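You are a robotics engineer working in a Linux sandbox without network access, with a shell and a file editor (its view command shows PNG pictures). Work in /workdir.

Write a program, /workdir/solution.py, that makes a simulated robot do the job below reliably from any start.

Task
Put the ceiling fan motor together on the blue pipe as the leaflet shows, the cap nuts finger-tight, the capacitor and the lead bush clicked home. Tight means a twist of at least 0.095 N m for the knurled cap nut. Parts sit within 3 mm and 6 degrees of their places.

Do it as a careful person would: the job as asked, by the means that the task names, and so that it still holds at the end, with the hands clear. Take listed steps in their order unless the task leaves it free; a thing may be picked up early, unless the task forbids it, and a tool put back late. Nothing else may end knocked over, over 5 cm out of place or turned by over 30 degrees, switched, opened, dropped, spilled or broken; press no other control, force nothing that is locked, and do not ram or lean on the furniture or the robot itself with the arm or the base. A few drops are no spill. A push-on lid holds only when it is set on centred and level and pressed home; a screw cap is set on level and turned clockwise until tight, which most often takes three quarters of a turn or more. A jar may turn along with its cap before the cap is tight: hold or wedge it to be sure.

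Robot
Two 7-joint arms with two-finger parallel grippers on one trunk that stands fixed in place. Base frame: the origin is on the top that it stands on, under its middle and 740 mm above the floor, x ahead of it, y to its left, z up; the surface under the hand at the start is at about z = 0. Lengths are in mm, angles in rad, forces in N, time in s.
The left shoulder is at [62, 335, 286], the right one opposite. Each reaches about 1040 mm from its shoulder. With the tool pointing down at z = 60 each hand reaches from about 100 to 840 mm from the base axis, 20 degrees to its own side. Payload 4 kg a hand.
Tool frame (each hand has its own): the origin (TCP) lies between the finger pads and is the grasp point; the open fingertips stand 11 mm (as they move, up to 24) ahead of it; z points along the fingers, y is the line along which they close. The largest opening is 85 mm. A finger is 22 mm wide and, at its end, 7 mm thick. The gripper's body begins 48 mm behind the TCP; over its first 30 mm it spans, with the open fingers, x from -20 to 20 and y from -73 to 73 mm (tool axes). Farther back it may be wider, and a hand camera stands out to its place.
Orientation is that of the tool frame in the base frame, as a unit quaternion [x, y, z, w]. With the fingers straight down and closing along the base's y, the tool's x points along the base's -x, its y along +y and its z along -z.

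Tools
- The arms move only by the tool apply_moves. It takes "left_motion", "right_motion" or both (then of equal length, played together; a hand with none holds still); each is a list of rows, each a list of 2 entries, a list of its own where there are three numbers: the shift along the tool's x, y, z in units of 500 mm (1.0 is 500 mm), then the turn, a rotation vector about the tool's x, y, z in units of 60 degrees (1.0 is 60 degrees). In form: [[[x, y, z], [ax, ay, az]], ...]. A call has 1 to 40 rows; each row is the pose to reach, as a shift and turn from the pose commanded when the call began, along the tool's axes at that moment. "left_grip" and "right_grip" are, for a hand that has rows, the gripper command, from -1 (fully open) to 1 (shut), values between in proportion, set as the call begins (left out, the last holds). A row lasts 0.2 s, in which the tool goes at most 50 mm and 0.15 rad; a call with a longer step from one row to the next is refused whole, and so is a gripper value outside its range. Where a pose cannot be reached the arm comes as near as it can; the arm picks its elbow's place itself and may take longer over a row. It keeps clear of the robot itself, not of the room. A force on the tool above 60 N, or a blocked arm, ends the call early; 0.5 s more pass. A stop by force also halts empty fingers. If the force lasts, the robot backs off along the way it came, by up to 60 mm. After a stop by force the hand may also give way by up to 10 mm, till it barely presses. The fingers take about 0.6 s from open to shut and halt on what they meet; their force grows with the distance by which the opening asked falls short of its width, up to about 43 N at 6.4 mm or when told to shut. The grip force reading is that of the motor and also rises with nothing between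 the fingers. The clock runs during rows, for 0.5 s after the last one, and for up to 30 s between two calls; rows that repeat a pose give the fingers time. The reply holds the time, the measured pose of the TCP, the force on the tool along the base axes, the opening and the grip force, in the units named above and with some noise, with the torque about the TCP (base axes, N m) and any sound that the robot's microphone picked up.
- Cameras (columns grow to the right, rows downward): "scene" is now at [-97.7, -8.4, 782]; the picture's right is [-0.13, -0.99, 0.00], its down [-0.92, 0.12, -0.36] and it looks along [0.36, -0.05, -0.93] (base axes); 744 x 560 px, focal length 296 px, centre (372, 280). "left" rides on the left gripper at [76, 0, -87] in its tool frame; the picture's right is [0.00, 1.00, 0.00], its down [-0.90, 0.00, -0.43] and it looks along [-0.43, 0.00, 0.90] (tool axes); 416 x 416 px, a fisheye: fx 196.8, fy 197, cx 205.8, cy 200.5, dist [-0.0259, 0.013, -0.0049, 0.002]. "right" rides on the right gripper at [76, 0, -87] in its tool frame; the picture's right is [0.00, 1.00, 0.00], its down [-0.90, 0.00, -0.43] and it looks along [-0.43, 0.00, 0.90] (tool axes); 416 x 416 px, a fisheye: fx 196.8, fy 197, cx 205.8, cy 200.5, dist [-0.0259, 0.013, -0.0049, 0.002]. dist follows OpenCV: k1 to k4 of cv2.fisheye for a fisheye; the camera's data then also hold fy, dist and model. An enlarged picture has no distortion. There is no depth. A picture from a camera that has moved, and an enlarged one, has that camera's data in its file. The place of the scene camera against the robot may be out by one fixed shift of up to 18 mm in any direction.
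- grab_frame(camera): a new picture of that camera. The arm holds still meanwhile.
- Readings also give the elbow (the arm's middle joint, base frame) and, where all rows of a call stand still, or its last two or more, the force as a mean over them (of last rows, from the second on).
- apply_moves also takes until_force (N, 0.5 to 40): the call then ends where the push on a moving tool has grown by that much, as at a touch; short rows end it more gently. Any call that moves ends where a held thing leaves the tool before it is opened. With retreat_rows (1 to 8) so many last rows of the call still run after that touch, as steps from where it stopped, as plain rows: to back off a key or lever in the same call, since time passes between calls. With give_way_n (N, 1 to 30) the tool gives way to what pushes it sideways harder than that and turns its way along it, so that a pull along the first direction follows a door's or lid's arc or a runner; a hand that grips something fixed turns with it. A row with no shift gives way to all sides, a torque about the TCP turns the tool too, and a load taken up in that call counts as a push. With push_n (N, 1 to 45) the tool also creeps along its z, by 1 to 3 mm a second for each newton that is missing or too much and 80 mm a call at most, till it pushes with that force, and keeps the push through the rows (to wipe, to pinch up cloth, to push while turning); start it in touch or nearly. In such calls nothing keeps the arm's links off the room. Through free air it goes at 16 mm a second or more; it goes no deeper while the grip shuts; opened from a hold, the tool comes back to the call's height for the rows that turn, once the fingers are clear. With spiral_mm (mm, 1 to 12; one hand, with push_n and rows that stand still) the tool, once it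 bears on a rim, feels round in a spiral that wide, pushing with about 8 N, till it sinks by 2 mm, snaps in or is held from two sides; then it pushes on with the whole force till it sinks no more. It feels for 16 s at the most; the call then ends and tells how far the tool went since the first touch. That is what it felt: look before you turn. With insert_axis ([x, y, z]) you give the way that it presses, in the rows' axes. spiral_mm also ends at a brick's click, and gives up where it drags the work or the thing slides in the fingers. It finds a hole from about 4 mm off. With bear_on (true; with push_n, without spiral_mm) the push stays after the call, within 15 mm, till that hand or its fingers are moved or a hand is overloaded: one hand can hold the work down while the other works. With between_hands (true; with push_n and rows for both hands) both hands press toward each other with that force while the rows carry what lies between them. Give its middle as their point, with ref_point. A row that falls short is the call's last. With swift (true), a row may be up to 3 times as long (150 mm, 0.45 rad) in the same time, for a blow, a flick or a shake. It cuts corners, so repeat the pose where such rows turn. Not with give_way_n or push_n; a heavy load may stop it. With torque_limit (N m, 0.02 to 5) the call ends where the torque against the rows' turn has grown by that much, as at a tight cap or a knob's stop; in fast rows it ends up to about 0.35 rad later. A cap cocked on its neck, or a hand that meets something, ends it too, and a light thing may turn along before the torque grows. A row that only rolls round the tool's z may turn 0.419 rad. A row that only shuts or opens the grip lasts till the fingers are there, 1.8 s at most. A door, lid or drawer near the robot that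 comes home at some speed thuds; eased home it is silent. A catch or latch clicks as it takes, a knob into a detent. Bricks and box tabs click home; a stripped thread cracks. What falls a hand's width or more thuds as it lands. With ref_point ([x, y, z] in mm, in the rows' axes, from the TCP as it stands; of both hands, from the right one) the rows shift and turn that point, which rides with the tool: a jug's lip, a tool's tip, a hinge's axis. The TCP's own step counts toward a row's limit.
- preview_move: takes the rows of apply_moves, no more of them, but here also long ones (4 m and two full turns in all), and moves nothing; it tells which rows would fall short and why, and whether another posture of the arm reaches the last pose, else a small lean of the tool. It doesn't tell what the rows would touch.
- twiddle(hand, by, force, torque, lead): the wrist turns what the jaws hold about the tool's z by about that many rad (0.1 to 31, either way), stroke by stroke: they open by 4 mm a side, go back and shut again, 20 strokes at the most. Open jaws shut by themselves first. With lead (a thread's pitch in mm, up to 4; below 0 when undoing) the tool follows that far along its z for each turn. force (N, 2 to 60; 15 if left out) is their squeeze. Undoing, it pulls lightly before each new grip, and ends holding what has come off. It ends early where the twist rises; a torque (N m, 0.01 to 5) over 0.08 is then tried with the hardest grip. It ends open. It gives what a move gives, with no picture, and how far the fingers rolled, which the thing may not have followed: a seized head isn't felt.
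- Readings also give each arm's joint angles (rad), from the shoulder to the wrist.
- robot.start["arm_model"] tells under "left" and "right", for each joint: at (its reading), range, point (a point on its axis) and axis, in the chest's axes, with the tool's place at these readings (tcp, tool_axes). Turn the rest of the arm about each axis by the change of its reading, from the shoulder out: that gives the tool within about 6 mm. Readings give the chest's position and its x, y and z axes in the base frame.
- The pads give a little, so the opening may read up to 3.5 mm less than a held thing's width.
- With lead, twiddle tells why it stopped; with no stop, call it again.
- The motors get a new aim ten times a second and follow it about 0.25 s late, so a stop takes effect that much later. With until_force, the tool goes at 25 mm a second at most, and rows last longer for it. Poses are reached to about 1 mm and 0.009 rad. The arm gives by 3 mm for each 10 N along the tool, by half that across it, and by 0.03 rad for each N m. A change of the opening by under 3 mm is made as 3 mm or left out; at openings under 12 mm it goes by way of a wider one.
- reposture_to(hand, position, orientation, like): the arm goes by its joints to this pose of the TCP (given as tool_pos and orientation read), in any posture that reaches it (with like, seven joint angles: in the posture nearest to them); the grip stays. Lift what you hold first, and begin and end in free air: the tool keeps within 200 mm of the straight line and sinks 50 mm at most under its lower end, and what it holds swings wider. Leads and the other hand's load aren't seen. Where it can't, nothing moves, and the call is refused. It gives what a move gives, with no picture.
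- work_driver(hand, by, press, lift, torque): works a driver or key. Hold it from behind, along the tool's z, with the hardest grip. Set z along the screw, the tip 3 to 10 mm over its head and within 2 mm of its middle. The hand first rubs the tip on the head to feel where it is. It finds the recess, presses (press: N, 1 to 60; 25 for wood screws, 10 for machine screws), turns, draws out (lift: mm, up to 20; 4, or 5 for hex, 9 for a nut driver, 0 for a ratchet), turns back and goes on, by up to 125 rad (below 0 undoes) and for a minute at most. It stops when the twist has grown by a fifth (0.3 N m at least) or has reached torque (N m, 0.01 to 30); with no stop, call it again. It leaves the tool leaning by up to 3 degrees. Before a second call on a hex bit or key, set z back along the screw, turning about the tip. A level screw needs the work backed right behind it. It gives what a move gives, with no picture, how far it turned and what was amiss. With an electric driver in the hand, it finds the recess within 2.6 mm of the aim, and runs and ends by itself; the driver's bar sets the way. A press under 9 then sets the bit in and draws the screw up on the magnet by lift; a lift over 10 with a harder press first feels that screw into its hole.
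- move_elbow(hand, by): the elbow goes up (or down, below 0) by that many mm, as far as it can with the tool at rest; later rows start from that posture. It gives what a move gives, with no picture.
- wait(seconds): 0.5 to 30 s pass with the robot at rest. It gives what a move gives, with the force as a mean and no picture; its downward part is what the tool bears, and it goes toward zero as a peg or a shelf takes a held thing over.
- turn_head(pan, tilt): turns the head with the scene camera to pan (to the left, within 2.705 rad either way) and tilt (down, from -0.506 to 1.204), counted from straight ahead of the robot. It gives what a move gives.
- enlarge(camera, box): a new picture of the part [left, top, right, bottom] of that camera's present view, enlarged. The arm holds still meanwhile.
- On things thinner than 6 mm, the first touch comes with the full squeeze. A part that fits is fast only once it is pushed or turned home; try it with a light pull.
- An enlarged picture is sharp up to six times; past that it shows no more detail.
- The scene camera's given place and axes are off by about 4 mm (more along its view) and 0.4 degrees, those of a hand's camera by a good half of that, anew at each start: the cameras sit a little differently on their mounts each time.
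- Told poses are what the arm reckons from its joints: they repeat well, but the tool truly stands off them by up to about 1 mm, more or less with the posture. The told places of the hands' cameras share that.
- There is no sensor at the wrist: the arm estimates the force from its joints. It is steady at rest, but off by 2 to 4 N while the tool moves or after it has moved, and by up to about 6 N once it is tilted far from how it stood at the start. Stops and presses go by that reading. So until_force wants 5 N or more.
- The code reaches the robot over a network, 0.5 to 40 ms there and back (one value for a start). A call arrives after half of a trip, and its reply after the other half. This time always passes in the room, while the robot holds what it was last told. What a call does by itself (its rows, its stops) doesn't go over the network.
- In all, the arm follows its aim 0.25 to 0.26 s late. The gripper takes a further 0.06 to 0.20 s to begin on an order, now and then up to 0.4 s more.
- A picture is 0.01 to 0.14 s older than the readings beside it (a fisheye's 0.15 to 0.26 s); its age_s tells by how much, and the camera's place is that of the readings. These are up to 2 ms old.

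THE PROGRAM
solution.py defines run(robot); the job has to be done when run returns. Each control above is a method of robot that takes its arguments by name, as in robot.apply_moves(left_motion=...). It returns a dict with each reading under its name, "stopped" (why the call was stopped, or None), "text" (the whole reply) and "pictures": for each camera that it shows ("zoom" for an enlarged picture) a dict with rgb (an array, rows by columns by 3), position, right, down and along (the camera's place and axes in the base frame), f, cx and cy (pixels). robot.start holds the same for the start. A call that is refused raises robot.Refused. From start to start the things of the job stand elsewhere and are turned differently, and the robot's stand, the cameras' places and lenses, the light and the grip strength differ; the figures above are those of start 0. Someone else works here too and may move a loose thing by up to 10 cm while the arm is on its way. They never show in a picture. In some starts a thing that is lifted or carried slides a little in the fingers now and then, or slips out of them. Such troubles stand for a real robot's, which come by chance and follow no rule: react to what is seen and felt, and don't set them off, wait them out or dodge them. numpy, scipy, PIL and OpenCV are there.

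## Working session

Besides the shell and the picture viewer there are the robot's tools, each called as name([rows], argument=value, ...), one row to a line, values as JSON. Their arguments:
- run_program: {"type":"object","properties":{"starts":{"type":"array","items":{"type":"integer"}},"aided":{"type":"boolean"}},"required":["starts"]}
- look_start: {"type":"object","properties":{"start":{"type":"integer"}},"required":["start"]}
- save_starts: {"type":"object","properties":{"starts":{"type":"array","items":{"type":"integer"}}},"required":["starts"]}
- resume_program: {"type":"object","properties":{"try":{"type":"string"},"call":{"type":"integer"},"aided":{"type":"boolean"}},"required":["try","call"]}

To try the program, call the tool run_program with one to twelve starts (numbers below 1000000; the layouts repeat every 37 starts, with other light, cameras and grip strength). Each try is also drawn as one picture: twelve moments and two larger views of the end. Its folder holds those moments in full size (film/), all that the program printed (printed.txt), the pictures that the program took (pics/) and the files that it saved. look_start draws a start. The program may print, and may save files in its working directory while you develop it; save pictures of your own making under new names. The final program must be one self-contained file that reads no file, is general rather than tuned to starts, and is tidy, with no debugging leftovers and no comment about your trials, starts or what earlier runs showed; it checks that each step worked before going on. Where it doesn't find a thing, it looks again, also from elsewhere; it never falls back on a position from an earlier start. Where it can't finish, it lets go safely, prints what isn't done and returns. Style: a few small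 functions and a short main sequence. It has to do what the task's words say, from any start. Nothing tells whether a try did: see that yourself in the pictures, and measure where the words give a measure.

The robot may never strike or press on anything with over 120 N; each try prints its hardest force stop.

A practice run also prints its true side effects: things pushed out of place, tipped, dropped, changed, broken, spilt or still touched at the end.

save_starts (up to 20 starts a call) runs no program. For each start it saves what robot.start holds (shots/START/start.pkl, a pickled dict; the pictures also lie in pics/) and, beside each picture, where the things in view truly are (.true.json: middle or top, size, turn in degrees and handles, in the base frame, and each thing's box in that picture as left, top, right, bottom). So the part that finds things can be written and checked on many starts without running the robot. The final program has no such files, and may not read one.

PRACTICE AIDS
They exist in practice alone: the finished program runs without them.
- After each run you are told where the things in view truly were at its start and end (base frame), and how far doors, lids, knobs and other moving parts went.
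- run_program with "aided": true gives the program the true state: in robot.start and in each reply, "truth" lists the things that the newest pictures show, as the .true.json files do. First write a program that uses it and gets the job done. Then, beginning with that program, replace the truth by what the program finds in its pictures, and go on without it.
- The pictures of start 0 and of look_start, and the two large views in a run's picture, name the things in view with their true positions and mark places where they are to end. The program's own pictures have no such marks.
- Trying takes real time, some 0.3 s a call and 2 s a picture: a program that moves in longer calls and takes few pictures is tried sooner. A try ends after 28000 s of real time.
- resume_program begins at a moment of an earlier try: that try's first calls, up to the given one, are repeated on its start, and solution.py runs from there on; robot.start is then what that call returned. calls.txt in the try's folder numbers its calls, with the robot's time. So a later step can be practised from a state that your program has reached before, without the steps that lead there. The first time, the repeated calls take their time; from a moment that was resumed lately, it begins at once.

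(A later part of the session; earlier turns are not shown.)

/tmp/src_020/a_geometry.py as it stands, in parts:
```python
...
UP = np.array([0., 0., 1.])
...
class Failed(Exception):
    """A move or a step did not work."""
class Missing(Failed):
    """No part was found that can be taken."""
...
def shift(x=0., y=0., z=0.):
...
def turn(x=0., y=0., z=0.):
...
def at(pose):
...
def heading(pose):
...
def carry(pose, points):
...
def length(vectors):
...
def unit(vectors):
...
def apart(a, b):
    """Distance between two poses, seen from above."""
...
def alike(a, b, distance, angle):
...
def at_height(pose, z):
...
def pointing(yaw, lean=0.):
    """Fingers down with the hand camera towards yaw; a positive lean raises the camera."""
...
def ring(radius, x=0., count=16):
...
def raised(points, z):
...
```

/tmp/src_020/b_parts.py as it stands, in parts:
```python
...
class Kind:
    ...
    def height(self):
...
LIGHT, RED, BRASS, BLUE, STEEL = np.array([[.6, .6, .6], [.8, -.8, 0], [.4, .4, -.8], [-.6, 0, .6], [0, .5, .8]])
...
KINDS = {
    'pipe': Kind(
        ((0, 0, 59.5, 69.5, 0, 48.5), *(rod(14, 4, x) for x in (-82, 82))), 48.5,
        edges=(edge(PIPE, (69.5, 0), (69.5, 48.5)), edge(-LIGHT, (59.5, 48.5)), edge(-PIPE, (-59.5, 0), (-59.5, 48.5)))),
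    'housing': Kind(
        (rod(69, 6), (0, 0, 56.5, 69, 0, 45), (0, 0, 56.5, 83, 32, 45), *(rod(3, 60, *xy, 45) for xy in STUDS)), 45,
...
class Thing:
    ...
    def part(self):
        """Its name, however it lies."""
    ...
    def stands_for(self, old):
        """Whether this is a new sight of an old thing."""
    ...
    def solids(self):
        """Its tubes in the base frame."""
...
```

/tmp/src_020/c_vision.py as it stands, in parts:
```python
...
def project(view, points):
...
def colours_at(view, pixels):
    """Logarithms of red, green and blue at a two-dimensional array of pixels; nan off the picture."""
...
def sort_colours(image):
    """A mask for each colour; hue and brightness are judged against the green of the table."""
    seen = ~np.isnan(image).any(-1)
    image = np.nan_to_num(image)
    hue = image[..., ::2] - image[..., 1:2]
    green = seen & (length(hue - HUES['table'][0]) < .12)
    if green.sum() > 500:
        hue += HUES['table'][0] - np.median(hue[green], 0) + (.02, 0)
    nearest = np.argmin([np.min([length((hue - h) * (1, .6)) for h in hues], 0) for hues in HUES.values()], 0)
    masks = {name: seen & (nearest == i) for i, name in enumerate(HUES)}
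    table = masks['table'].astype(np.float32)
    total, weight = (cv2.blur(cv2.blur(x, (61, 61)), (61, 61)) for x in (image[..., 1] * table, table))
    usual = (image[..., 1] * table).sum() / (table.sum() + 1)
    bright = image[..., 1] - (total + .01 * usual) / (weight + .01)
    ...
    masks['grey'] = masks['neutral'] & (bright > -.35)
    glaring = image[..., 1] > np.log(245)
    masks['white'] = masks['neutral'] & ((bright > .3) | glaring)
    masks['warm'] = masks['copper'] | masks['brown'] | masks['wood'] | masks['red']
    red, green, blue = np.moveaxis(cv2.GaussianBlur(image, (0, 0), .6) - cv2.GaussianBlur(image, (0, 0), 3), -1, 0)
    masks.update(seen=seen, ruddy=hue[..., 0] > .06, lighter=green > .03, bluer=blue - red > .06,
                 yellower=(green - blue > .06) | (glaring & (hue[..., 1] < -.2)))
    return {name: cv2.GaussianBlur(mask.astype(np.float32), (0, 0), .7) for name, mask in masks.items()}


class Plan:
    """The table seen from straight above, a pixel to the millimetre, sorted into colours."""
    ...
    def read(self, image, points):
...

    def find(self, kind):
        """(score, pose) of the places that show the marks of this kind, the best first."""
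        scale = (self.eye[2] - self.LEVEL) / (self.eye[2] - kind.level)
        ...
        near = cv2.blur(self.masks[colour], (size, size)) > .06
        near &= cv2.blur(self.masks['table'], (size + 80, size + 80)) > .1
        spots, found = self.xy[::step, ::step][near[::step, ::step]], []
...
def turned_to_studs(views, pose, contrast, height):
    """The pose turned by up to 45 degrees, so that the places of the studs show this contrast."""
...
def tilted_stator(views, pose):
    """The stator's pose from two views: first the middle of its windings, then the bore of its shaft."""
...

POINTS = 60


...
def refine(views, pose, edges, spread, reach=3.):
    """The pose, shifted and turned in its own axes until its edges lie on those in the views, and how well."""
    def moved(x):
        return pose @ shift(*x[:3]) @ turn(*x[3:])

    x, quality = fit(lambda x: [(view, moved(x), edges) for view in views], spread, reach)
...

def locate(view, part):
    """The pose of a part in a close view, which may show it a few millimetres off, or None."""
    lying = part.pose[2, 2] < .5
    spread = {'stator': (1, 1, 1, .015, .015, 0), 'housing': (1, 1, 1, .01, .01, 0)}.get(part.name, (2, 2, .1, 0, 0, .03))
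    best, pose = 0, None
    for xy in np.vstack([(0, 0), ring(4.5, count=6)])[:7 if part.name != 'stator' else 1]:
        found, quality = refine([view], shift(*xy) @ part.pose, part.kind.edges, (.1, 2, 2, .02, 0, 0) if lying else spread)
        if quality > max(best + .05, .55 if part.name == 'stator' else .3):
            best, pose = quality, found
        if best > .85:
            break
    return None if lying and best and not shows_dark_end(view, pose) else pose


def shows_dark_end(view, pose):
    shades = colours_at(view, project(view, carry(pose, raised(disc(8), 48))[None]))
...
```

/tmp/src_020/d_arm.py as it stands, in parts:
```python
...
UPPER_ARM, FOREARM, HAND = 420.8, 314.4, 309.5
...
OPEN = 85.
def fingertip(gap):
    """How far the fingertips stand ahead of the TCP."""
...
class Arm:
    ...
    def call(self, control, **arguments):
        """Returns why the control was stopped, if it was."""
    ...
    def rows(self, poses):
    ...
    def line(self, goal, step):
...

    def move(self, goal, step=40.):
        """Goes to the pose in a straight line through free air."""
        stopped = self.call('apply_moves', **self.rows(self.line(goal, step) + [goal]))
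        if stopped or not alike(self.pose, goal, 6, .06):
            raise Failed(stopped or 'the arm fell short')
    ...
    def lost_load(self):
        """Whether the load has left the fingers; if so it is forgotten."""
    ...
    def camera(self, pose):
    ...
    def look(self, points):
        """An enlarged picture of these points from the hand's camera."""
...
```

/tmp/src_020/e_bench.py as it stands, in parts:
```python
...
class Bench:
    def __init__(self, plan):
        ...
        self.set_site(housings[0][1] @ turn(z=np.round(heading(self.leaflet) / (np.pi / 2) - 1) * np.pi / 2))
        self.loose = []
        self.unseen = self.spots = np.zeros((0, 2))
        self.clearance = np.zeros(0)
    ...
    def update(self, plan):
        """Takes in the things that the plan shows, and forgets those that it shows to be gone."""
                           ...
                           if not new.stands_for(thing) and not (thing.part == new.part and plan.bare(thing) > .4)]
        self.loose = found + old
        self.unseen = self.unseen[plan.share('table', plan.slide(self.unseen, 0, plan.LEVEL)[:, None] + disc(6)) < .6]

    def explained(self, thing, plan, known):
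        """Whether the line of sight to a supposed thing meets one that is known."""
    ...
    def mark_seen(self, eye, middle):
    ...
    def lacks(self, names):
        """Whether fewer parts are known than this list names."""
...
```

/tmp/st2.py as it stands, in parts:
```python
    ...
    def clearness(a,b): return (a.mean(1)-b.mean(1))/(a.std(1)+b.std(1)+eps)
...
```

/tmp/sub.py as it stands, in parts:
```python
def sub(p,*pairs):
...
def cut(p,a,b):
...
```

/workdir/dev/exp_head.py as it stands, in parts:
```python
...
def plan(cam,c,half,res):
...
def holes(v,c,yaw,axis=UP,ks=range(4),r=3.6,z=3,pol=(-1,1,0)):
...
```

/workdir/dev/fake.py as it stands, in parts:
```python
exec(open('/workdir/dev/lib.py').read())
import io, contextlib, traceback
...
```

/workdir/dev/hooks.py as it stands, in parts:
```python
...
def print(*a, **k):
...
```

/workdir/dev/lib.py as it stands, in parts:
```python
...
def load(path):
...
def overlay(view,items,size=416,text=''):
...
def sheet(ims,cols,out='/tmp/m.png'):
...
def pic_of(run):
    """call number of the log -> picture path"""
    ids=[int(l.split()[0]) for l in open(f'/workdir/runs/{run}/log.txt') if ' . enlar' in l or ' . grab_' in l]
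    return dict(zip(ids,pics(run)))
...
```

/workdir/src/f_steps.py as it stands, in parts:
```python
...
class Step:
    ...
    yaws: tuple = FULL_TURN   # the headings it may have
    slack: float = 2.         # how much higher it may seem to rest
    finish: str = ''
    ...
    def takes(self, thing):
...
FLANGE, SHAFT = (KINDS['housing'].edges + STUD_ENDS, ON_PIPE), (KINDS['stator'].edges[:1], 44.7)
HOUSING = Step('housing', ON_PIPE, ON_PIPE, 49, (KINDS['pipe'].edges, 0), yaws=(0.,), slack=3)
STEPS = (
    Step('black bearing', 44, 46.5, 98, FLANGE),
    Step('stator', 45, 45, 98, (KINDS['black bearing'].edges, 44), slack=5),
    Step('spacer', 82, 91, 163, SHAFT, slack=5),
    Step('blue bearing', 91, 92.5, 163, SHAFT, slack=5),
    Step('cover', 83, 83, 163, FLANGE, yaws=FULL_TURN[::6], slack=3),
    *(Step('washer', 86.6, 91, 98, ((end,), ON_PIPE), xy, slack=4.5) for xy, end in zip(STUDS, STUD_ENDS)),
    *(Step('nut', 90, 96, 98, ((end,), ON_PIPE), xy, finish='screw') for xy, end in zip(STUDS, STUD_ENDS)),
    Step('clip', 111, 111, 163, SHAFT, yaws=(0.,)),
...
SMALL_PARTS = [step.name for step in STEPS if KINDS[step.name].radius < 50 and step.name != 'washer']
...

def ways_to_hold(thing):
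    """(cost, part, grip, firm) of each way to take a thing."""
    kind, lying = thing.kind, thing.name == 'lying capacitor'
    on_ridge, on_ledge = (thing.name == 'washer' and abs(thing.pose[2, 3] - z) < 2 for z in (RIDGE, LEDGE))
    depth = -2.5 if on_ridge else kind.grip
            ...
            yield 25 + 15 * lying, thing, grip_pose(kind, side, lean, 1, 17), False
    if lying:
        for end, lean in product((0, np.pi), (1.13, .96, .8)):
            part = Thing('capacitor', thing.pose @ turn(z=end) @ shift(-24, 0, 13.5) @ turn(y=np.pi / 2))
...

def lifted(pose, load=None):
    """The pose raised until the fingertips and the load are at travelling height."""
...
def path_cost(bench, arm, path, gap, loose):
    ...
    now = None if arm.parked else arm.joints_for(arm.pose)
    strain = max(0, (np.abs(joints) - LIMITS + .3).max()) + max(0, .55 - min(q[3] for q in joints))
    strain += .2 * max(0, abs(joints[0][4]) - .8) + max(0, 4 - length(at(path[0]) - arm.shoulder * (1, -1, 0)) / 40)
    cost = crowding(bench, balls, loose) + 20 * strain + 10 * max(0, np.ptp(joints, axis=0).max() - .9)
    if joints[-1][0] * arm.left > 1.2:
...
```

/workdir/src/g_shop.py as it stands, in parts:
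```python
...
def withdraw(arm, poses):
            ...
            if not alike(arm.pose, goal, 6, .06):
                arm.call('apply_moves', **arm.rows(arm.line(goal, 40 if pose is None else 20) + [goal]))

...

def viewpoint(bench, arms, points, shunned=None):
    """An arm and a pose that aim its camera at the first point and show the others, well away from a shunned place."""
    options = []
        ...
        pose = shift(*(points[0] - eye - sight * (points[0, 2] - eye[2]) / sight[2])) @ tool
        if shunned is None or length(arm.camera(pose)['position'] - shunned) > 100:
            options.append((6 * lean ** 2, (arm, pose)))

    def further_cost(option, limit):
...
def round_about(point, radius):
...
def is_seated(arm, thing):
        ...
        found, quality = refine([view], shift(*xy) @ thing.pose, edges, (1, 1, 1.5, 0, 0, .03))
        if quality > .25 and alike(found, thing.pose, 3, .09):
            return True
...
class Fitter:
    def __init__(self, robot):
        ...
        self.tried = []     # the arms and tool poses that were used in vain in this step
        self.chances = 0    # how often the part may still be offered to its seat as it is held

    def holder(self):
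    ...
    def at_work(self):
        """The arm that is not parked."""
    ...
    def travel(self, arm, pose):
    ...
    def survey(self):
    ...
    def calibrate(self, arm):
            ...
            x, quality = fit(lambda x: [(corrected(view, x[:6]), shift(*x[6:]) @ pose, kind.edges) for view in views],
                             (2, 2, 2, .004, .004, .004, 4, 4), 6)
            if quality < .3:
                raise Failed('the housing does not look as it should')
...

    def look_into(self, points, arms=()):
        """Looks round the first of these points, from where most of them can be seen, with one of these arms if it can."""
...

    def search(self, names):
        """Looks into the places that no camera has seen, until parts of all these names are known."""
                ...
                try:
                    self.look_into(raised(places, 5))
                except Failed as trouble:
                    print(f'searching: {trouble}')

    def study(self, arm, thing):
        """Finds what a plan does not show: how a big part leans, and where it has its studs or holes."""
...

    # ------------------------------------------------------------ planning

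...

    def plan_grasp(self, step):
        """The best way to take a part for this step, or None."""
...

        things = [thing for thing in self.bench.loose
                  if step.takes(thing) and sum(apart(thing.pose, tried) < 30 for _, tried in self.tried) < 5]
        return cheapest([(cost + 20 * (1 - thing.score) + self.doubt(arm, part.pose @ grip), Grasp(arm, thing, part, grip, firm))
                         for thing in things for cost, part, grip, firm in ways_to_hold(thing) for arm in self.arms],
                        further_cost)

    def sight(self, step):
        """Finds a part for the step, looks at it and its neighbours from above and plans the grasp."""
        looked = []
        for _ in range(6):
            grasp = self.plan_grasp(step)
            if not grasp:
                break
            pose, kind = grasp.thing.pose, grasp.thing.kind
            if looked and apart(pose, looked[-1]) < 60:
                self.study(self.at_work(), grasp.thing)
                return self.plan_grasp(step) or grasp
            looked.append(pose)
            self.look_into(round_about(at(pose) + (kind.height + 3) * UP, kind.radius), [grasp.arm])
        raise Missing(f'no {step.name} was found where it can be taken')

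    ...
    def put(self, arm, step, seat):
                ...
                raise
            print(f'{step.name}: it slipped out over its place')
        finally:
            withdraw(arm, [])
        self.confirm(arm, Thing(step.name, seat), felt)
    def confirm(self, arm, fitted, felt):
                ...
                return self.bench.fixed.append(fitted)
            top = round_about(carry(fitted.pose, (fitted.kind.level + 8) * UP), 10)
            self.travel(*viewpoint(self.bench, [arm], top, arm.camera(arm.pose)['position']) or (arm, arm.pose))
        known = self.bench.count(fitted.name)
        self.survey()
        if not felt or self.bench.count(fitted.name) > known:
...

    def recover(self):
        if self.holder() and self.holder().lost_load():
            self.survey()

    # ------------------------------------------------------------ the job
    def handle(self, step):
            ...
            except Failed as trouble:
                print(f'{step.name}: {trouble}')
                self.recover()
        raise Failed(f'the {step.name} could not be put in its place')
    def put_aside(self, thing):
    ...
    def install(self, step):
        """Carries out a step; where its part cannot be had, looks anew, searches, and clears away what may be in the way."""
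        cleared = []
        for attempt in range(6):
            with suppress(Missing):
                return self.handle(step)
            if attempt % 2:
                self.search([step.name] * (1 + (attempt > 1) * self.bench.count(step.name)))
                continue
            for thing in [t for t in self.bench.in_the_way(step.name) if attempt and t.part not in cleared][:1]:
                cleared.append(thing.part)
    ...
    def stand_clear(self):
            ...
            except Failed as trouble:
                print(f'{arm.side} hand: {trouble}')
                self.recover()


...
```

```bash
cd /workdir && python3 - <<'EOF'
import re,glob,numpy as np
R=[]
for f in glob.glob('runs/0[12][0-9]_start*/log.txt'):
    for l in open(f):
        m=re.search(r'\. repos (\w) +\[(.*?)\]',l)
        if m:
            p=np.array(m[2].split(),float); o=np.array([60,-330 if m[1]=='l' else 330]); d=np.hypot(*(p[:2]-o))
            if d<185: R.append((round(d),m[1],p.round().tolist(),f.split('/')[1],l.split()[0]))
for r in sorted(R)[:22]: print(r)
EOF
grep -E " sight |TROUBLE" runs/022_start11/log.txt | sed -n 2,8p | cut -c1-170;  grep -E " sight .*clip|TROUBLE clip" runs/022_start14/log.txt | cut -c1-170; grep -h "fit locate" runs/02[02]_start*/log.txt | grep "fan stator" | cut -c1-190 | awk '{print $6}' | sort -n | tr '\n' ' '
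```

```text
(95, 'l', [154.0, -340.0, 214.0], '022_start42', '66')
(104, 'l', [36.0, -229.0, 214.0], '018_start12', '74')
(104, 'l', [42.0, -227.0, 305.0], '016_start16', '651')
(104, 'r', [161.0, 304.0, 215.0], '016_start16', '585')
(105, 'l', [32.0, -229.0, 215.0], '016_start9', '444')
(105, 'l', [33.0, -229.0, 215.0], '016_start9', '577')
(105, 'l', [41.0, -227.0, 214.0], '016_start16', '778')
(105, 'l', [41.0, -227.0, 305.0], '016_start16', '648')
(105, 'l', [41.0, -227.0, 306.0], '016_start16', '579')
(105, 'l', [41.0, -226.0, 214.0], '016_start16', '912')
(105, 'l', [41.0, -226.0, 215.0], '016_start16', '577')
(105, 'l', [41.0, -226.0, 215.0], '016_start16', '843')
(105, 'l', [41.0, -226.0, 305.0], '016_start16', '780')
(105, 'l', [42.0, -227.0, 214.0], '016_start16', '649')
(105, 'l', [42.0, -227.0, 305.0], '016_start16', '718')
(105, 'l', [42.0, -226.0, 215.0], '016_start16', '719')
(105, 'l', [42.0, -226.0, 305.0], '016_start16', '721')
(105, 'l', [42.0, -226.0, 305.0], '016_start16', '911')
(106, 'l', [41.0, -226.0, 215.0], '016_start16', '975')
(106, 'l', [41.0, -226.0, 305.0], '016_start16', '777')
(106, 'l', [41.0, -226.0, 305.0], '016_start16', '842')
(106, 'l', [41.0, -226.0, 305.0], '016_start16', '845')
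  85    187 sight left stator [198.6 -248.4 -0.8 | tilt 0.2 yaw -0.0] tool [198.2 -248.6 97.4 | tilt 0.2 yaw -30.0]
  91    194 TROUBLE stator: it is not there as expected
 100    207 sight left stator [117.5 -212.7 -1.1 | tilt 0.3 yaw -0.0] tool [117.1 -212.7 97.1 | tilt 0.3 yaw -45.0]
 103    220 TROUBLE stator: the arm finds no way there
 112    251 sight right stator [116.5 -213.4 -0.5 | tilt 0.3 yaw 0.0] tool [120.4 -207.6 99.9 | tilt 29.9 yaw 60.2]
 136    286 sight right spacer [485.5 -63.4 0.0 | tilt 0.0 yaw 0.0] tool [485.5 -63.4 26.0 | tilt 0.0 yaw -30.0]
 160    322 sight right blue bearing [526.2 -367.0 0.0 | tilt 0.0 yaw 0.0] tool [526.2 -367.0 25.0 | tilt 0.0 yaw 0.0]
 396    691 sight left clip [117.3 -213.3 0.0 | tilt 0.0 yaw -45.0] tool [117.3 -213.3 27.0 | tilt 0.0 yaw -45.0]
 399    701 TROUBLE clip: the arm finds no way there
 401    706 sight left clip [117.0 -213.4 0.0 | tilt 0.0 yaw -45.0] tool [117.0 -213.4 27.0 | tilt 0.0 yaw 135.0]
 404    714 TROUBLE clip: the arm finds no way there
 410    729 sight right clip [117.9 -213.5 0.0 | tilt 0.0 yaw -45.0] tool [115.1 -207.4 29.3 | tilt 29.8 yaw 115.0]
0.18 0.23 0.53 0.86 0.87 0.87 0.87 0.87 0.87 0.87 0.87 0.87 0.88 0.88 0.88 0.88 0.88 0.88 0.88 0.89 0.89 0.91 
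```

```bash
cd /workdir && cp -r src /tmp/src_022 && cat > /tmp/e2.py <<'EOF'
exec(open('/tmp/sub.py').read())
sub('c_vision.py',
("    glaring = image[..., 1] > np.log(245)\n    masks['white'] = masks['neutral'] & ((bright > .3) | glaring)\n",
 "    masks['white'] = masks['neutral'] & ((bright > .3) | (image[..., 1] > np.log(245)))\n"),
("""    masks.update(seen=seen, ruddy=hue[..., 0] > .06, lighter=green > .03, bluer=blue - red > .06,
                 yellower=(green - blue > .06) | (glaring & (hue[..., 1] < -.2)))
""","""    glaring = (image[..., 1] > np.log(215)) & (green > .08) & (red - blue > -.02)
    masks.update(seen=seen, ruddy=hue[..., 0] > .06, lighter=green > .03, bluer=blue - red > .06,
                 yellower=(green - blue > .06) | glaring)
"""),
('''    def find(self, kind):
        """(score, pose) of the places that show the marks of this kind, the best first."""''',
'''    def find(self, kind, around=80):
        """(score, pose) of the places that show the marks of this kind and some table around them, the best first."""'''),
("(size + 80, size + 80)","(size + around, size + around)"),
('''    """The pose, shifted and turned in its own axes until its edges lie on those in the views, and how well."""
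    def moved(x):
        return pose @ shift(*x[:3]) @ turn(*x[3:])
''','''    """The pose, shifted and turned about its own axes until its edges lie on those in the views, and how well."""
    def moved(x):
        return shift(*x[:3]) @ pose @ turn(*x[3:])
'''),
(cut('c_vision.py','def locate(view, part):','def shows_dark_end'),
'''def locate(view, part):
    """The pose of a part in a close view, which may show it a few millimetres off, or None."""
    tilt = .02 * (part.pose[2, 2] < .999)
    spread = {'stator': (1, 1, 1, .015, .015, 0), 'housing': (1, 1, 1, .01, .01, 0)}.get(part.name, (2, 2, .1, tilt, tilt, .03))
    best, pose = 0, None
    for xy in np.vstack([(0, 0), ring(4.5, count=6)])[:7 if part.name != 'stator' else 1]:
        found, quality = refine([view], shift(*xy) @ part.pose, part.kind.edges, spread)
        if quality > max(best + .05, .55 if part.name == 'stator' else .3):
            best, pose = quality, found
        if best > .85:
            break
    return None if part.name == 'capacitor' and best and not shows_dark_end(view, pose) else pose


'''),
('''POINTS = 60
''','''def clearness(views, poses, edges, margin):
    """How plainly the views show these edges at each of many poses, judged this many mm to either side of them."""
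    total, axes = 0, poses[:, None, :3, 2]
    for view, (contrast, profile, middle) in product(views, edges):
        middles = poses[:, :3, :3] @ middle + poses[:, :3, 3]
        sight = unit(middles - view['position'])
        right = unit(np.cross(view['down'], sight))
        normals = ring(1, count=32) @ np.stack([right, np.cross(sight, right)], 1)
        rise = (normals * axes).sum(-1, keepdims=True)
        out = normals - rise * axes
        outmost = abs(profile[np.argmax(length(out)[..., None] * abs(profile[:, 0]) + rise * profile[:, 1], -1)])
        points = middles[:, None] + outmost[..., :1] * unit(out) + outmost[..., 1:] * axes
        inside, outside = (colours_at(view, project(view, points + way * margin * normals)) @ contrast for way in (-1, 1))
        total = total + abs(profile[0, 0]) * np.tanh(4 * np.nan_to_num(inside - outside)).mean(1)
    return total


def tumbled(views, thing):
    """The pose of a part that may lean or lie any way round near its supposed place: a search in ever smaller steps."""
    kind, random = thing.kind, np.random.default_rng(0)
    middle, radius = shift(z=kind.height / 2), kind.solids[0][3]
    poses = np.array([thing.pose @ middle] * 60)
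    for scale in np.geomspace(1, .03, 14):
        poses, steps = np.repeat(poses, 30, 0), random.normal(0, scale, (2, 30 * len(poses), 3))
        steps[:, ::30] = 0
        poses[:, :3, :3] = Rotation.from_rotvec(steps[0]).as_matrix() @ poses[:, :3, :3]
        poses[:, :3, 3] += steps[1] * (kind.radius / 4 + 2)
        feet, upright = poses @ inv(middle), poses[:, 2, 2]
        possible = (upright > (-.4 if kind.height > radius else .45)) & (feet[:, 2, 3] - radius * length(poses[:, :2, 2]) > -4)
        poses = poses[np.argsort(-clearness(views, feet, kind.edges, max(.3, scale * radius / 5)) - 1e3 * possible)[:60]]
    pose = poses[0] @ inv(middle)
    flat = shift(*at(poses[0])[:2], pose[2, 3] * (pose[2, 3] > 3.5)) @ turn(z=heading(pose))
    return flat if alike(pose, flat, 3.5, 1.5 / np.sqrt(radius) - .13) else pose


POINTS = 60
'''))
sub('e_bench.py',
("        self.loose = []\n","        self.loose, self.upset = [], set()    # the things on the table, and the names of parts that may have fallen\n"),
("""        self.loose = found + old
""","""        self.loose = found + old
        for name, level in product(sorted(self.upset - fitted), (8, 44, 88)):
            self.find_on_things(plan, name.replace('stator', 'leaning stator'), level)
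"""),
('''    def explained(self''','''    def find_on_things(self, plan, name, level):
        """Takes in parts that seem to have fallen onto the motor or another thing of about this height."""
        kind, known = KINDS[name], self.fixed + self.loose
        x, y, inner, outer, _, top = np.vstack([thing.solids() for thing in known]).T
        for score, pose in plan.find(replace(kind, level=kind.level + level, least=.8 * kind.least), 240):
            radial = np.hypot(x - pose[0, 3], y - pose[1, 3])
            floor = top[(inner - 3 < radial) & (radial < outer + 3) & (outer > 20)].max(initial=-99)
            new = Thing(name, at_height(pose, floor), score / 2)
            if abs(floor - level) < 12 and not any(new.stands_for(thing) for thing in known if thing.part == new.part):
                self.loose.append(new)

    def explained(self'''))
sub('f_steps.py',
("(KINDS['pipe'].edges, 0), yaws=(0.,), slack=3)","(KINDS['pipe'].edges, 0), yaws=(0.,))"),
("    slack: float = 2. ","    slack: float = 4.5"),
("46.5, 98, FLANGE)","46.5, 98, FLANGE, slack=2)"),
("44), slack=5)","44))"),
("82, 91, 163, SHAFT, slack=5)","82, 91, 163, SHAFT)"),
("92.5, 163, SHAFT, slack=5)","92.5, 163, SHAFT)"),
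("FULL_TURN[::6], slack=3)","FULL_TURN[::6])"),
("xy, slack=4.5)","xy)"),
("xy, finish='screw')","xy, slack=2, finish='screw')"),
(cut('f_steps.py','def ways_to_hold(thing):','    on_ridge, on_ledge'),
'''def ways_to_raise(part):
    """(cost, part, grip, firm) of each way to take a part that lies on its side, so that it can be stood up."""
    kind, downward = part.kind, np.arctan2(-part.pose[2, 1], -part.pose[2, 0])
    for lean in 1.13, .96, .8:
        beyond = min(5.5, (kind.radius - 1 - 11 * np.cos(lean)) / np.sin(lean))
        grip = turn(z=downward) @ shift(z=kind.height / 2) @ pointing(0, lean) @ shift(z=beyond - fingertip(kind.width))
        yield 5 * (1.13 - lean) + 5 * max(0, 1 - beyond), part, grip, True


def ways_to_hold(thing):
    """(cost, part, grip, firm) of each way to take a thing."""
    if thing.pose[2, 2] < .45:
        yield from ways_to_raise(thing)
        return
    kind, lying = thing.kind, thing.name == 'lying capacitor'
'''),
(cut('f_steps.py','    if lying:\n','def lifted('),
'''    for end in (0, np.pi) if lying else ():
        for cost, *way in ways_to_raise(Thing('capacitor', thing.pose @ turn(z=end) @ shift(-24, 0, 13.5) @ turn(y=np.pi / 2))):
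            yield cost + 13 * end, *way


'''),
("""max(0, .55 - min(q[3] for q in joints))
    strain += .2 * max(0, abs(joints[0][4]) - .8) + max(0, 4 - length(at(path[0]) - arm.shoulder * (1, -1, 0)) / 40)
""","""max(0, .75 - min(q[3] for q in joints))
    over_other_arm = apart(path[0] @ shift(z=-HAND), shift(*arm.shoulder * (1, -1, 1)))
    strain += .2 * max(0, abs(joints[0][4]) - .8) + max(0, 170 - over_other_arm) / 20
"""))
sub('d_arm.py',
("""    def move(self, goal, step=40.):
        \"\"\"Goes to the pose in a straight line through free air.\"\"\"
        stopped = self.call('apply_moves', **self.rows(self.line(goal, step) + [goal]))
""","""    def glide(self, goal):
        return self.call('apply_moves', **self.rows(self.line(goal, 20 if self.load else 30) + [goal]))

    def move(self, goal):
        \"\"\"Goes to the pose in a straight line through free air.\"\"\"
        stopped = self.glide(goal)
"""))
sub('g_shop.py',
("arm.call('apply_moves', **arm.rows(arm.line(goal, 40 if pose is None else 20) + [goal]))","arm.glide(goal)"),
('''def viewpoint(bench, arms, points, shunned=None):
    """An arm and a pose that aim its camera at the first point and show the others, well away from a shunned place."""''',
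'''def viewpoint(bench, arms, points, eyes):
    """An arm and a pose that aim its camera at the first point and show the others, away from these places if it can."""'''),
('''        if shunned is None or length(arm.camera(pose)['position'] - shunned) > 100:
            options.append((6 * lean ** 2, (arm, pose)))
''','''        nearness = sum(length(arm.camera(pose)['position'] - used) < 110 for used in eyes)
        options.append((6 * lean ** 2 + 10 * nearness, (arm, pose)))
'''),
("quality > .25 and alike(found, thing.pose, 3, .09)","quality > .35 and alike(found, thing.pose, 3, .09)"),
("""        self.chances = 0    # how""","""        self.eyes = []      # where the hand cameras have looked from in this step
        self.chances = 0    # how"""),
("""                             (2, 2, 2, .004, .004, .004, 4, 4), 6)
            if quality < .3:""","""                             (2, 2, 2, .004, .004, .004, 4, 4), 14)
            if quality < .5:"""),
(cut('g_shop.py','    def look_into(self','    def search(self'),
'''    def vantage(self, points, arms=()):
        """Takes a hand, one of these if it can, to a new place from which most of the points are seen."""
        choice = viewpoint(self.bench, arms, points, self.eyes) or viewpoint(self.bench, self.arms, points, self.eyes)
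        if not choice:
            raise Failed('there is no place to look from')
        arm, pose = choice
        self.eyes.append(arm.camera(pose)['position'])
        self.travel(arm, pose)
        arm.grip(OPEN)
        return arm

    def look_into(self, points, arms=()):
        """Takes in what lies round the first of these points."""
        xy = points[0, :2]
        try:
            view = self.vantage(points, arms).look(raised(xy + ring(125), points[0, 2] / 2))
        except Failed as trouble:
            return print(f'looking: {trouble}')
        self.bench.update(Plan([view], xy - 190, xy + 190))
        self.bench.mark_seen(view['position'], xy)

'''),
('''                try:
                    self.look_into(raised(places, 5))
                except Failed as trouble:
                    print(f'searching: {trouble}')
''','''                self.look_into(raised(places, 5))
'''),
(cut('g_shop.py','    def study(self','    # ------------------------------------------------------------ planning'),
'''    def study(self, thing):
        """Finds what a plan does not show: how a big or a fallen part leans, and where it has its studs or holes."""
        kind, fallen = thing.kind, thing.name in self.bench.upset - {'capacitor', 'stator'}
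        count = 3 if fallen else {'cover': 1, 'housing': 2, 'leaning stator': 2}.get(thing.name, 0)
        top, views = carry(thing.pose, kind.height * UP), []
        for _ in range(count):
            arm = self.vantage(round_about(top, 10), [self.at_work()]) if views else self.at_work()
            views.append(arm.look(np.vstack([round_about(at(thing.pose), 1.3 * kind.radius + 10), round_about(top, kind.radius)])))
        if fallen:
            thing.pose = tumbled(views, thing)
        if thing.name == 'cover':
            pose = refine(views, thing.pose, kind.edges[:1], (3, 3, fallen, .02 * fallen, .02 * fallen, 0), 5)[0]
            thing.pose = turned_to_studs(views, pose, -RED, 2)
        if thing.name == 'housing':
            thing.pose = turned_to_studs(views, refine(views, thing.pose, kind.edges, (6, 6, 6, .1, .1, 0), 8)[0], STEEL, 59)
        if thing.name == 'leaning stator':
            thing.name = 'stator'
            thing.pose = refine(views, tilted_stator(views, thing.pose), thing.kind.edges, (2, 2, 2, .03, .03, 0), 4)[0]

'''),
('''        things = [thing for thing in self.bench.loose
                  if step.takes(thing) and sum(apart(thing.pose, tried) < 30 for _, tried in self.tried) < 5]
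''',''),
('''                         for thing in things for cost, part, grip, firm in ways_to_hold(thing) for arm in self.arms],
                        further_cost)
''','''                         for thing in self.parts_for(step) for cost, part, grip, firm in ways_to_hold(thing)
                         for arm in self.arms], further_cost)
'''),
('''    def plan_grasp(self, step):''','''    def parts_for(self, step):
        """The parts that the step can use, but for those that were often tried in vain."""
        return [thing for thing in self.bench.loose
                if step.takes(thing) and sum(apart(thing.pose, tried) < 30 for _, tried in self.tried) < 5]

    def plan_grasp(self, step):'''),
(cut('g_shop.py','        looked = []\n        for _ in range(6):',"        raise Missing(f'no {step.name} was found"),
'''        looked, studied = None, []
        for _ in range(10):
            grasp = self.plan_grasp(step)
            if grasp and grasp.thing in studied:
                return grasp
            for thing in [grasp.thing] if grasp else [t for t in self.parts_for(step) if t not in studied][:1]:
                if looked is not None and apart(thing.pose, looked) < 60:
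                    self.study(thing)
                    studied.append(thing)
                else:
                    looked, top = thing.pose, at(thing.pose) + (thing.kind.height + 3) * UP
                    self.look_into(round_about(top, thing.kind.radius), [grasp.arm] if grasp else ())
'''),
('''            top = round_about(carry(fitted.pose, (fitted.kind.level + 8) * UP), 10)
            self.travel(*viewpoint(self.bench, [arm], top, arm.camera(arm.pose)['position']) or (arm, arm.pose))
        known = self.bench.count(fitted.name)
''','''            self.eyes.append(arm.camera(arm.pose)['position'])
            arm = self.vantage(round_about(carry(fitted.pose, (fitted.kind.level + 8) * UP), 10), [arm])
        known = self.bench.count(fitted.name)
'''),
('''    def recover(self):
        if self.holder() and self.holder().lost_load():
            self.survey()
''','''    def recover(self, name):
        """Allows for a part of this name having fallen, and looks for it if it has left the fingers."""
        self.bench.upset.add(name)
        if self.holder() and self.holder().lost_load():
            self.survey()
'''),
('''                print(f'{step.name}: {trouble}')
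                self.recover()''','''                print(f'{step.name}: {trouble}')
                self.recover(step.name)'''),
('''                print(f'{arm.side} hand: {trouble}')
                self.recover()''','''                print(f'{arm.side} hand: {trouble}')
                if arm.load:
                    arm.lost_load()'''),
('''            print(f'{step.name}: it slipped out over its place')
''','''            print(f'{step.name}: it slipped out over its place')
            self.bench.upset.add(step.name)
'''),
('''        cleared = []
        for attempt''','''        cleared, self.eyes = [], []
        for attempt'''),
('''            if attempt % 2:
''','''            if attempt % 2:
                if step.name in self.bench.upset:
                    self.look_into(round_about(at(self.bench.site) + 85 * UP, 60))
'''),
('''        for _ in range(6):
            self.look_into(round_about(at(bench.site) + 5 * UP, 53))
            inside = [thing for thing in bench.loose if thing.kind.width and apart(thing.pose, bench.site) < 60]
            if not inside:
                break
            self.put_aside(inside[0])
''','''        for _ in range(6):
            self.look_into(round_about(at(bench.site) + 5 * UP, 53))
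            inside = [thing for thing in bench.loose if thing.kind.width and apart(thing.pose, bench.site) < 60]
            if inside:
                self.put_aside(inside[0])
            elif not bench.lacks(SMALL_PARTS):
                break
'''),
)
EOF
python3 /tmp/e2.py; grep -n "viewpoint" src/*.py | head; sed -n 1,12p src/g_shop.py
```

```text
src/g_shop.py:62:def viewpoint(bench, arms, points, eyes):
src/g_shop.py:263:        choice = viewpoint(self.bench, arms, points, self.eyes) or viewpoint(self.bench, self.arms, points, self.eyes)
# ---------------------------------------------------------------- getting about

def porch(arm):
    return shift(330, 330 * arm.left, 340) @ pointing(0)


def leg_cost(bench, arm, start, end):
    """What speaks against going by the joints from one pose to the next: little room, or a wide swing."""
    a, b = arm.joints_for(start), arm.joints_for(end)
    if a is None or b is None:
        return 1e4
    passed = [arm.pose_for(a + (b - a) * t) for t in np.linspace(0, 1, 25)]
```

```bash
cd /workdir && cat > /tmp/e3.py <<'EOF'
exec(open('/tmp/sub.py').read())
sub('g_shop.py',
(cut('g_shop.py','            if grasp and grasp.thing in studied:',"        raise Missing(f'no {step.name} was found"),
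'''            thing = grasp.thing if grasp else next((thing for thing in self.parts_for(step) if thing not in studied), None)
            if thing in studied:
                return grasp
            if not thing:
                break
            if looked is not None and apart(thing.pose, looked) < 60:
                self.study(thing)
                studied.append(thing)
            else:
                looked, top = thing.pose, at(thing.pose) + (thing.kind.height + 3) * UP
                self.look_into(round_about(top, thing.kind.radius), [grasp.arm] if grasp else ())
'''))
sub('c_vision.py',
("""    return None if part.name == 'capacitor' and best and not shows_dark_end(view, pose) else pose""",
"""    return None if part.name == 'capacitor' and tilt and best and not shows_dark_end(view, pose) else pose"""))
EOF
python3 /tmp/e3.py; cat > /tmp/t3.py <<'EOF'
# old against new finder on all hand-camera plans
import glob,re
OLD={}; 
for f in sorted(glob.glob('/tmp/src_022/*.py')): exec(compile(open(f).read(),f,'exec'),OLD) if False else None
import types,sys
m=types.ModuleType('old'); sys.modules['old']=m
exec(''.join(open(f).read() for f in sorted(glob.glob('/tmp/src_022/*.py'))),m.__dict__)
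exec(open('/workdir/dev/lib.py').read())
def job(run):
    P=pic_of(run); out=[]; xy=None; n=0
    for l in open(f'/workdir/runs/{run}/log.txt'):
        if ' look_into ' in l: xy=np.array(re.search(r'\[(.*?)\]',l)[1].split(),float)[:2]
        elif ' update ' in l and xy is not None:
            i=int(l.split()[0]); v=load(P[i]); known=[(a,np.array(b,float)) for a,*b in re.findall(r'([a-z ]+) (-?\d+),(-?\d+) \d+',l.split(' update ')[1])]
            a=m.Plan([v],xy-190,xy+190).find(m.KINDS['spacer']); b=Plan([v],xy-190,xy+190).find(KINDS['spacer']); n+=len(a)
            for tag,A,B in ('LOST',a,b),('NEW',b,a):
                for s,p in A:
                    if not any(apart(p,q)<6 for _,q in B):
                        k=min(known,key=lambda k:length(k[1]-at(p)[:2])); out.append(f'{run} {i} {tag} {s:.2f} {at(p)[:2].round()} near {k[0].strip()} {length(k[1]-at(p)[:2]):.0f}')
            xy=None
    return '\n'.join(out+[f'{run} n={n}'])
from multiprocessing import Pool
for l in Pool(2).imap(job,sorted(os.path.basename(r) for r in glob.glob('/workdir/runs/022_*'))): print(l)
EOF
OMP_NUM_THREADS=1 timeout 570 python3 /tmp/t3.py > /tmp/t3.txt; grep -c NEW /tmp/t3.txt; grep -E "LOST|n=" /tmp/t3.txt | head -30; grep NEW /tmp/t3.txt | awk '{ if ($NF>12) print }' | head -50
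```

```text
2
022_start11 n=2
022_start14 n=1
022_start15 n=2
022_start18 n=2
022_start19 n=3
022_start3 n=3
022_start39 n=0
022_start41 n=1
022_start42 n=4
022_start45 n=1
```

```bash
cd /workdir && grep NEW /tmp/t3.txt; cat > /tmp/t4.py <<'EOF'
exec(open('/workdir/dev/lib.py').read())
run='022_start41'; P=pic_of(run)
print([i for i in P if 185<i<222])
views=[load(P[i]) for i in (189,190,199,213,214) if i in P]
for v in views: print(v['position'])
ims=[]
for vs in ([views[0],views[2],views[3]],):
    t=time.time(); p=tumbled(vs,Thing('cover',shift(309,-2))); print(at(p),np.degrees(np.arccos(p[2,2])),carry(p,(0,0,12)),time.time()-t)
    ims+=[overlay(v,[(p,KINDS['cover'].edges[:2])],380) for v in vs]
sheet(ims,3)
EOF
OMP_NUM_THREADS=1 python3 /tmp/t4.py
```

```text
022_start42 192 NEW 0.62 [ 357. -158.] near clip 4
022_start42 519 NEW 0.71 [ 354. -152.] near clip 4
[189, 190, 195, 200, 204, 205, 206, 207, 208, 209, 210, 213, 214, 219]
[329.2 -38.7 301.4]
[329.2 -38.7 301.4]
[329.1 -41.  300.9]
[329.3 -40.5 301.3]
[320.96  -1.12  58.06] 47.082679536328016 [329.74  -1.08  66.23] 2.958500623703003
```

View /tmp/m.png

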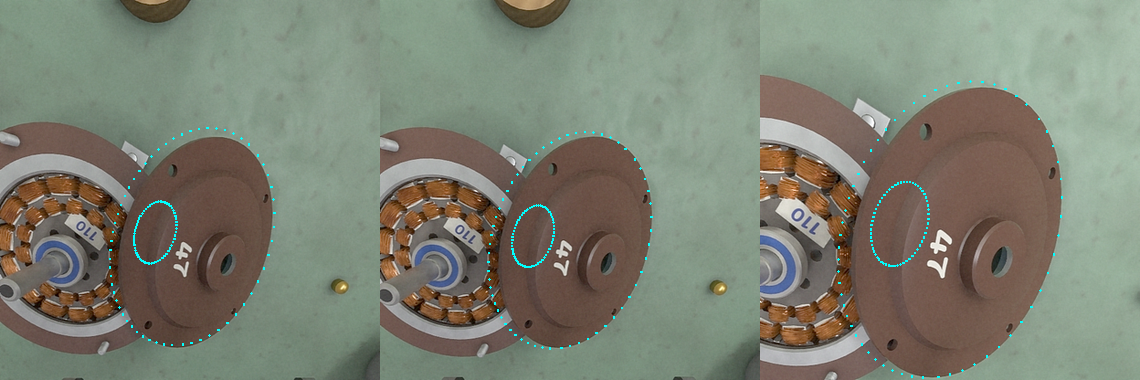

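```bash
cd /workdir && python3 /tmp/t2.py | tail -9; cat > /tmp/t2b.py <<'EOF'
exec(open('/workdir/dev/lib.py').read())
P=pic_of('022_start39'); v=load(P[111]); 
p=Plan([v],np.array((384,145))-190,np.array((384,145))+190)
print(p.find(KINDS['spacer']))
i,j=(np.array((377,160))-p.low).astype(int)
print((p.masks['yellower'][i-13:i+14,j-13:j+14]*9.9).astype(int))
EOF
python3 /tmp/t2b.py
```

```text
 [245. 243. 208.]]
yellower 0.1062404
-yellower 1.0
-yellower 0.99999994
-warm 1.0
lighter 0.97906816
white 0.96179706
brass 0.0048419153
neutral 0.99064016
[]
[[0 0 0 0 0 0 0 0 0 0 0 0 0 0 0 0 0 0 0 0 0 0 0 0 0 0 0]
 [0 0 0 0 0 0 0 0 0 0 0 0 0 0 0 0 0 0 0 0 0 0 0 0 0 0 0]
 [0 0 0 0 0 0 0 0 0 0 1 0 0 0 0 0 0 0 0 0 0 0 0 0 0 0 0]
 [0 0 0 0 0 0 0 0 0 1 3 1 0 0 0 0 0 0 0 0 0 0 0 0 0 0 0]
 [0 0 0 0 0 0 0 0 0 0 2 0 0 0 0 0 0 0 0 0 0 0 0 0 0 0 0]
 [0 0 0 0 0 0 0 0 1 2 4 3 2 2 2 1 0 0 0 0 0 0 0 0 0 0 0]
 [0 0 0 0 0 0 0 1 3 4 7 8 7 7 7 6 3 1 0 0 0 0 0 0 0 0 0]
 [0 0 0 0 0 0 0 0 3 7 8 8 7 8 9 9 8 6 2 0 0 0 0 0 1 0 0]
 [0 0 0 1 0 0 0 1 4 7 6 3 2 3 6 8 9 9 6 2 0 0 0 1 3 1 0]
 [0 0 1 4 1 0 0 0 1 2 1 0 0 0 1 3 6 8 8 6 1 0 0 0 1 0 0]
 [0 0 1 4 1 0 0 0 0 0 0 0 0 0 0 0 1 3 8 8 3 0 0 0 0 1 0]
 [0 0 0 1 1 0 0 0 0 0 0 0 0 0 0 0 0 1 6 8 6 1 0 0 1 3 1]
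 [0 0 0 1 4 1 0 0 0 0 0 0 0 0 0 0 0 0 3 8 7 2 0 0 0 1 0]
 [0 0 0 2 5 2 1 0 0 0 0 0 0 0 0 0 0 0 2 7 7 2 0 0 0 0 0]
 [0 0 0 2 5 3 4 1 0 0 0 0 0 0 0 0 0 0 2 7 7 2 0 0 0 0 0]
 [0 0 0 1 4 3 4 1 0 0 0 0 0 0 0 0 0 0 2 7 6 1 0 0 0 0 0]
 [0 0 0 0 1 0 1 0 0 0 0 0 0 0 0 0 0 0 3 6 3 0 0 0 0 0 0]
 [0 0 0 0 0 0 0 0 0 0 0 0 0 0 0 0 0 1 6 7 3 0 0 0 0 0 0]
 [0 0 0 0 0 0 0 0 1 0 0 0 0 0 0 0 0 1 6 7 4 1 0 0 1 0 0]
 [0 0 0 0 0 0 0 2 4 2 1 0 0 0 0 0 0 0 1 2 1 0 0 2 3 1 0]
 [0 0 0 1 0 0 1 5 5 5 4 1 0 0 0 0 0 0 0 0 0 0 1 4 2 0 0]
 [0 0 1 3 2 1 2 7 7 4 3 2 0 0 0 0 0 0 0 0 0 0 1 4 1 0 0]
 [0 0 0 2 5 6 4 7 8 7 6 4 1 0 0 0 0 1 0 0 0 0 0 1 0 0 0]
 [0 0 0 0 2 6 8 8 6 5 3 2 0 0 1 0 1 3 1 0 0 0 0 0 0 0 0]
 [0 0 0 0 0 2 6 7 6 4 3 4 1 1 3 1 2 2 0 0 0 0 0 0 0 0 0]
 [0 0 0 0 0 0 1 3 6 6 6 5 1 0 1 1 4 4 1 0 0 0 0 0 0 0 0]
 [0 0 0 0 0 0 0 0 1 2 2 1 0 0 0 0 1 1 0 0 0 0 0 0 0 0 0]]
```

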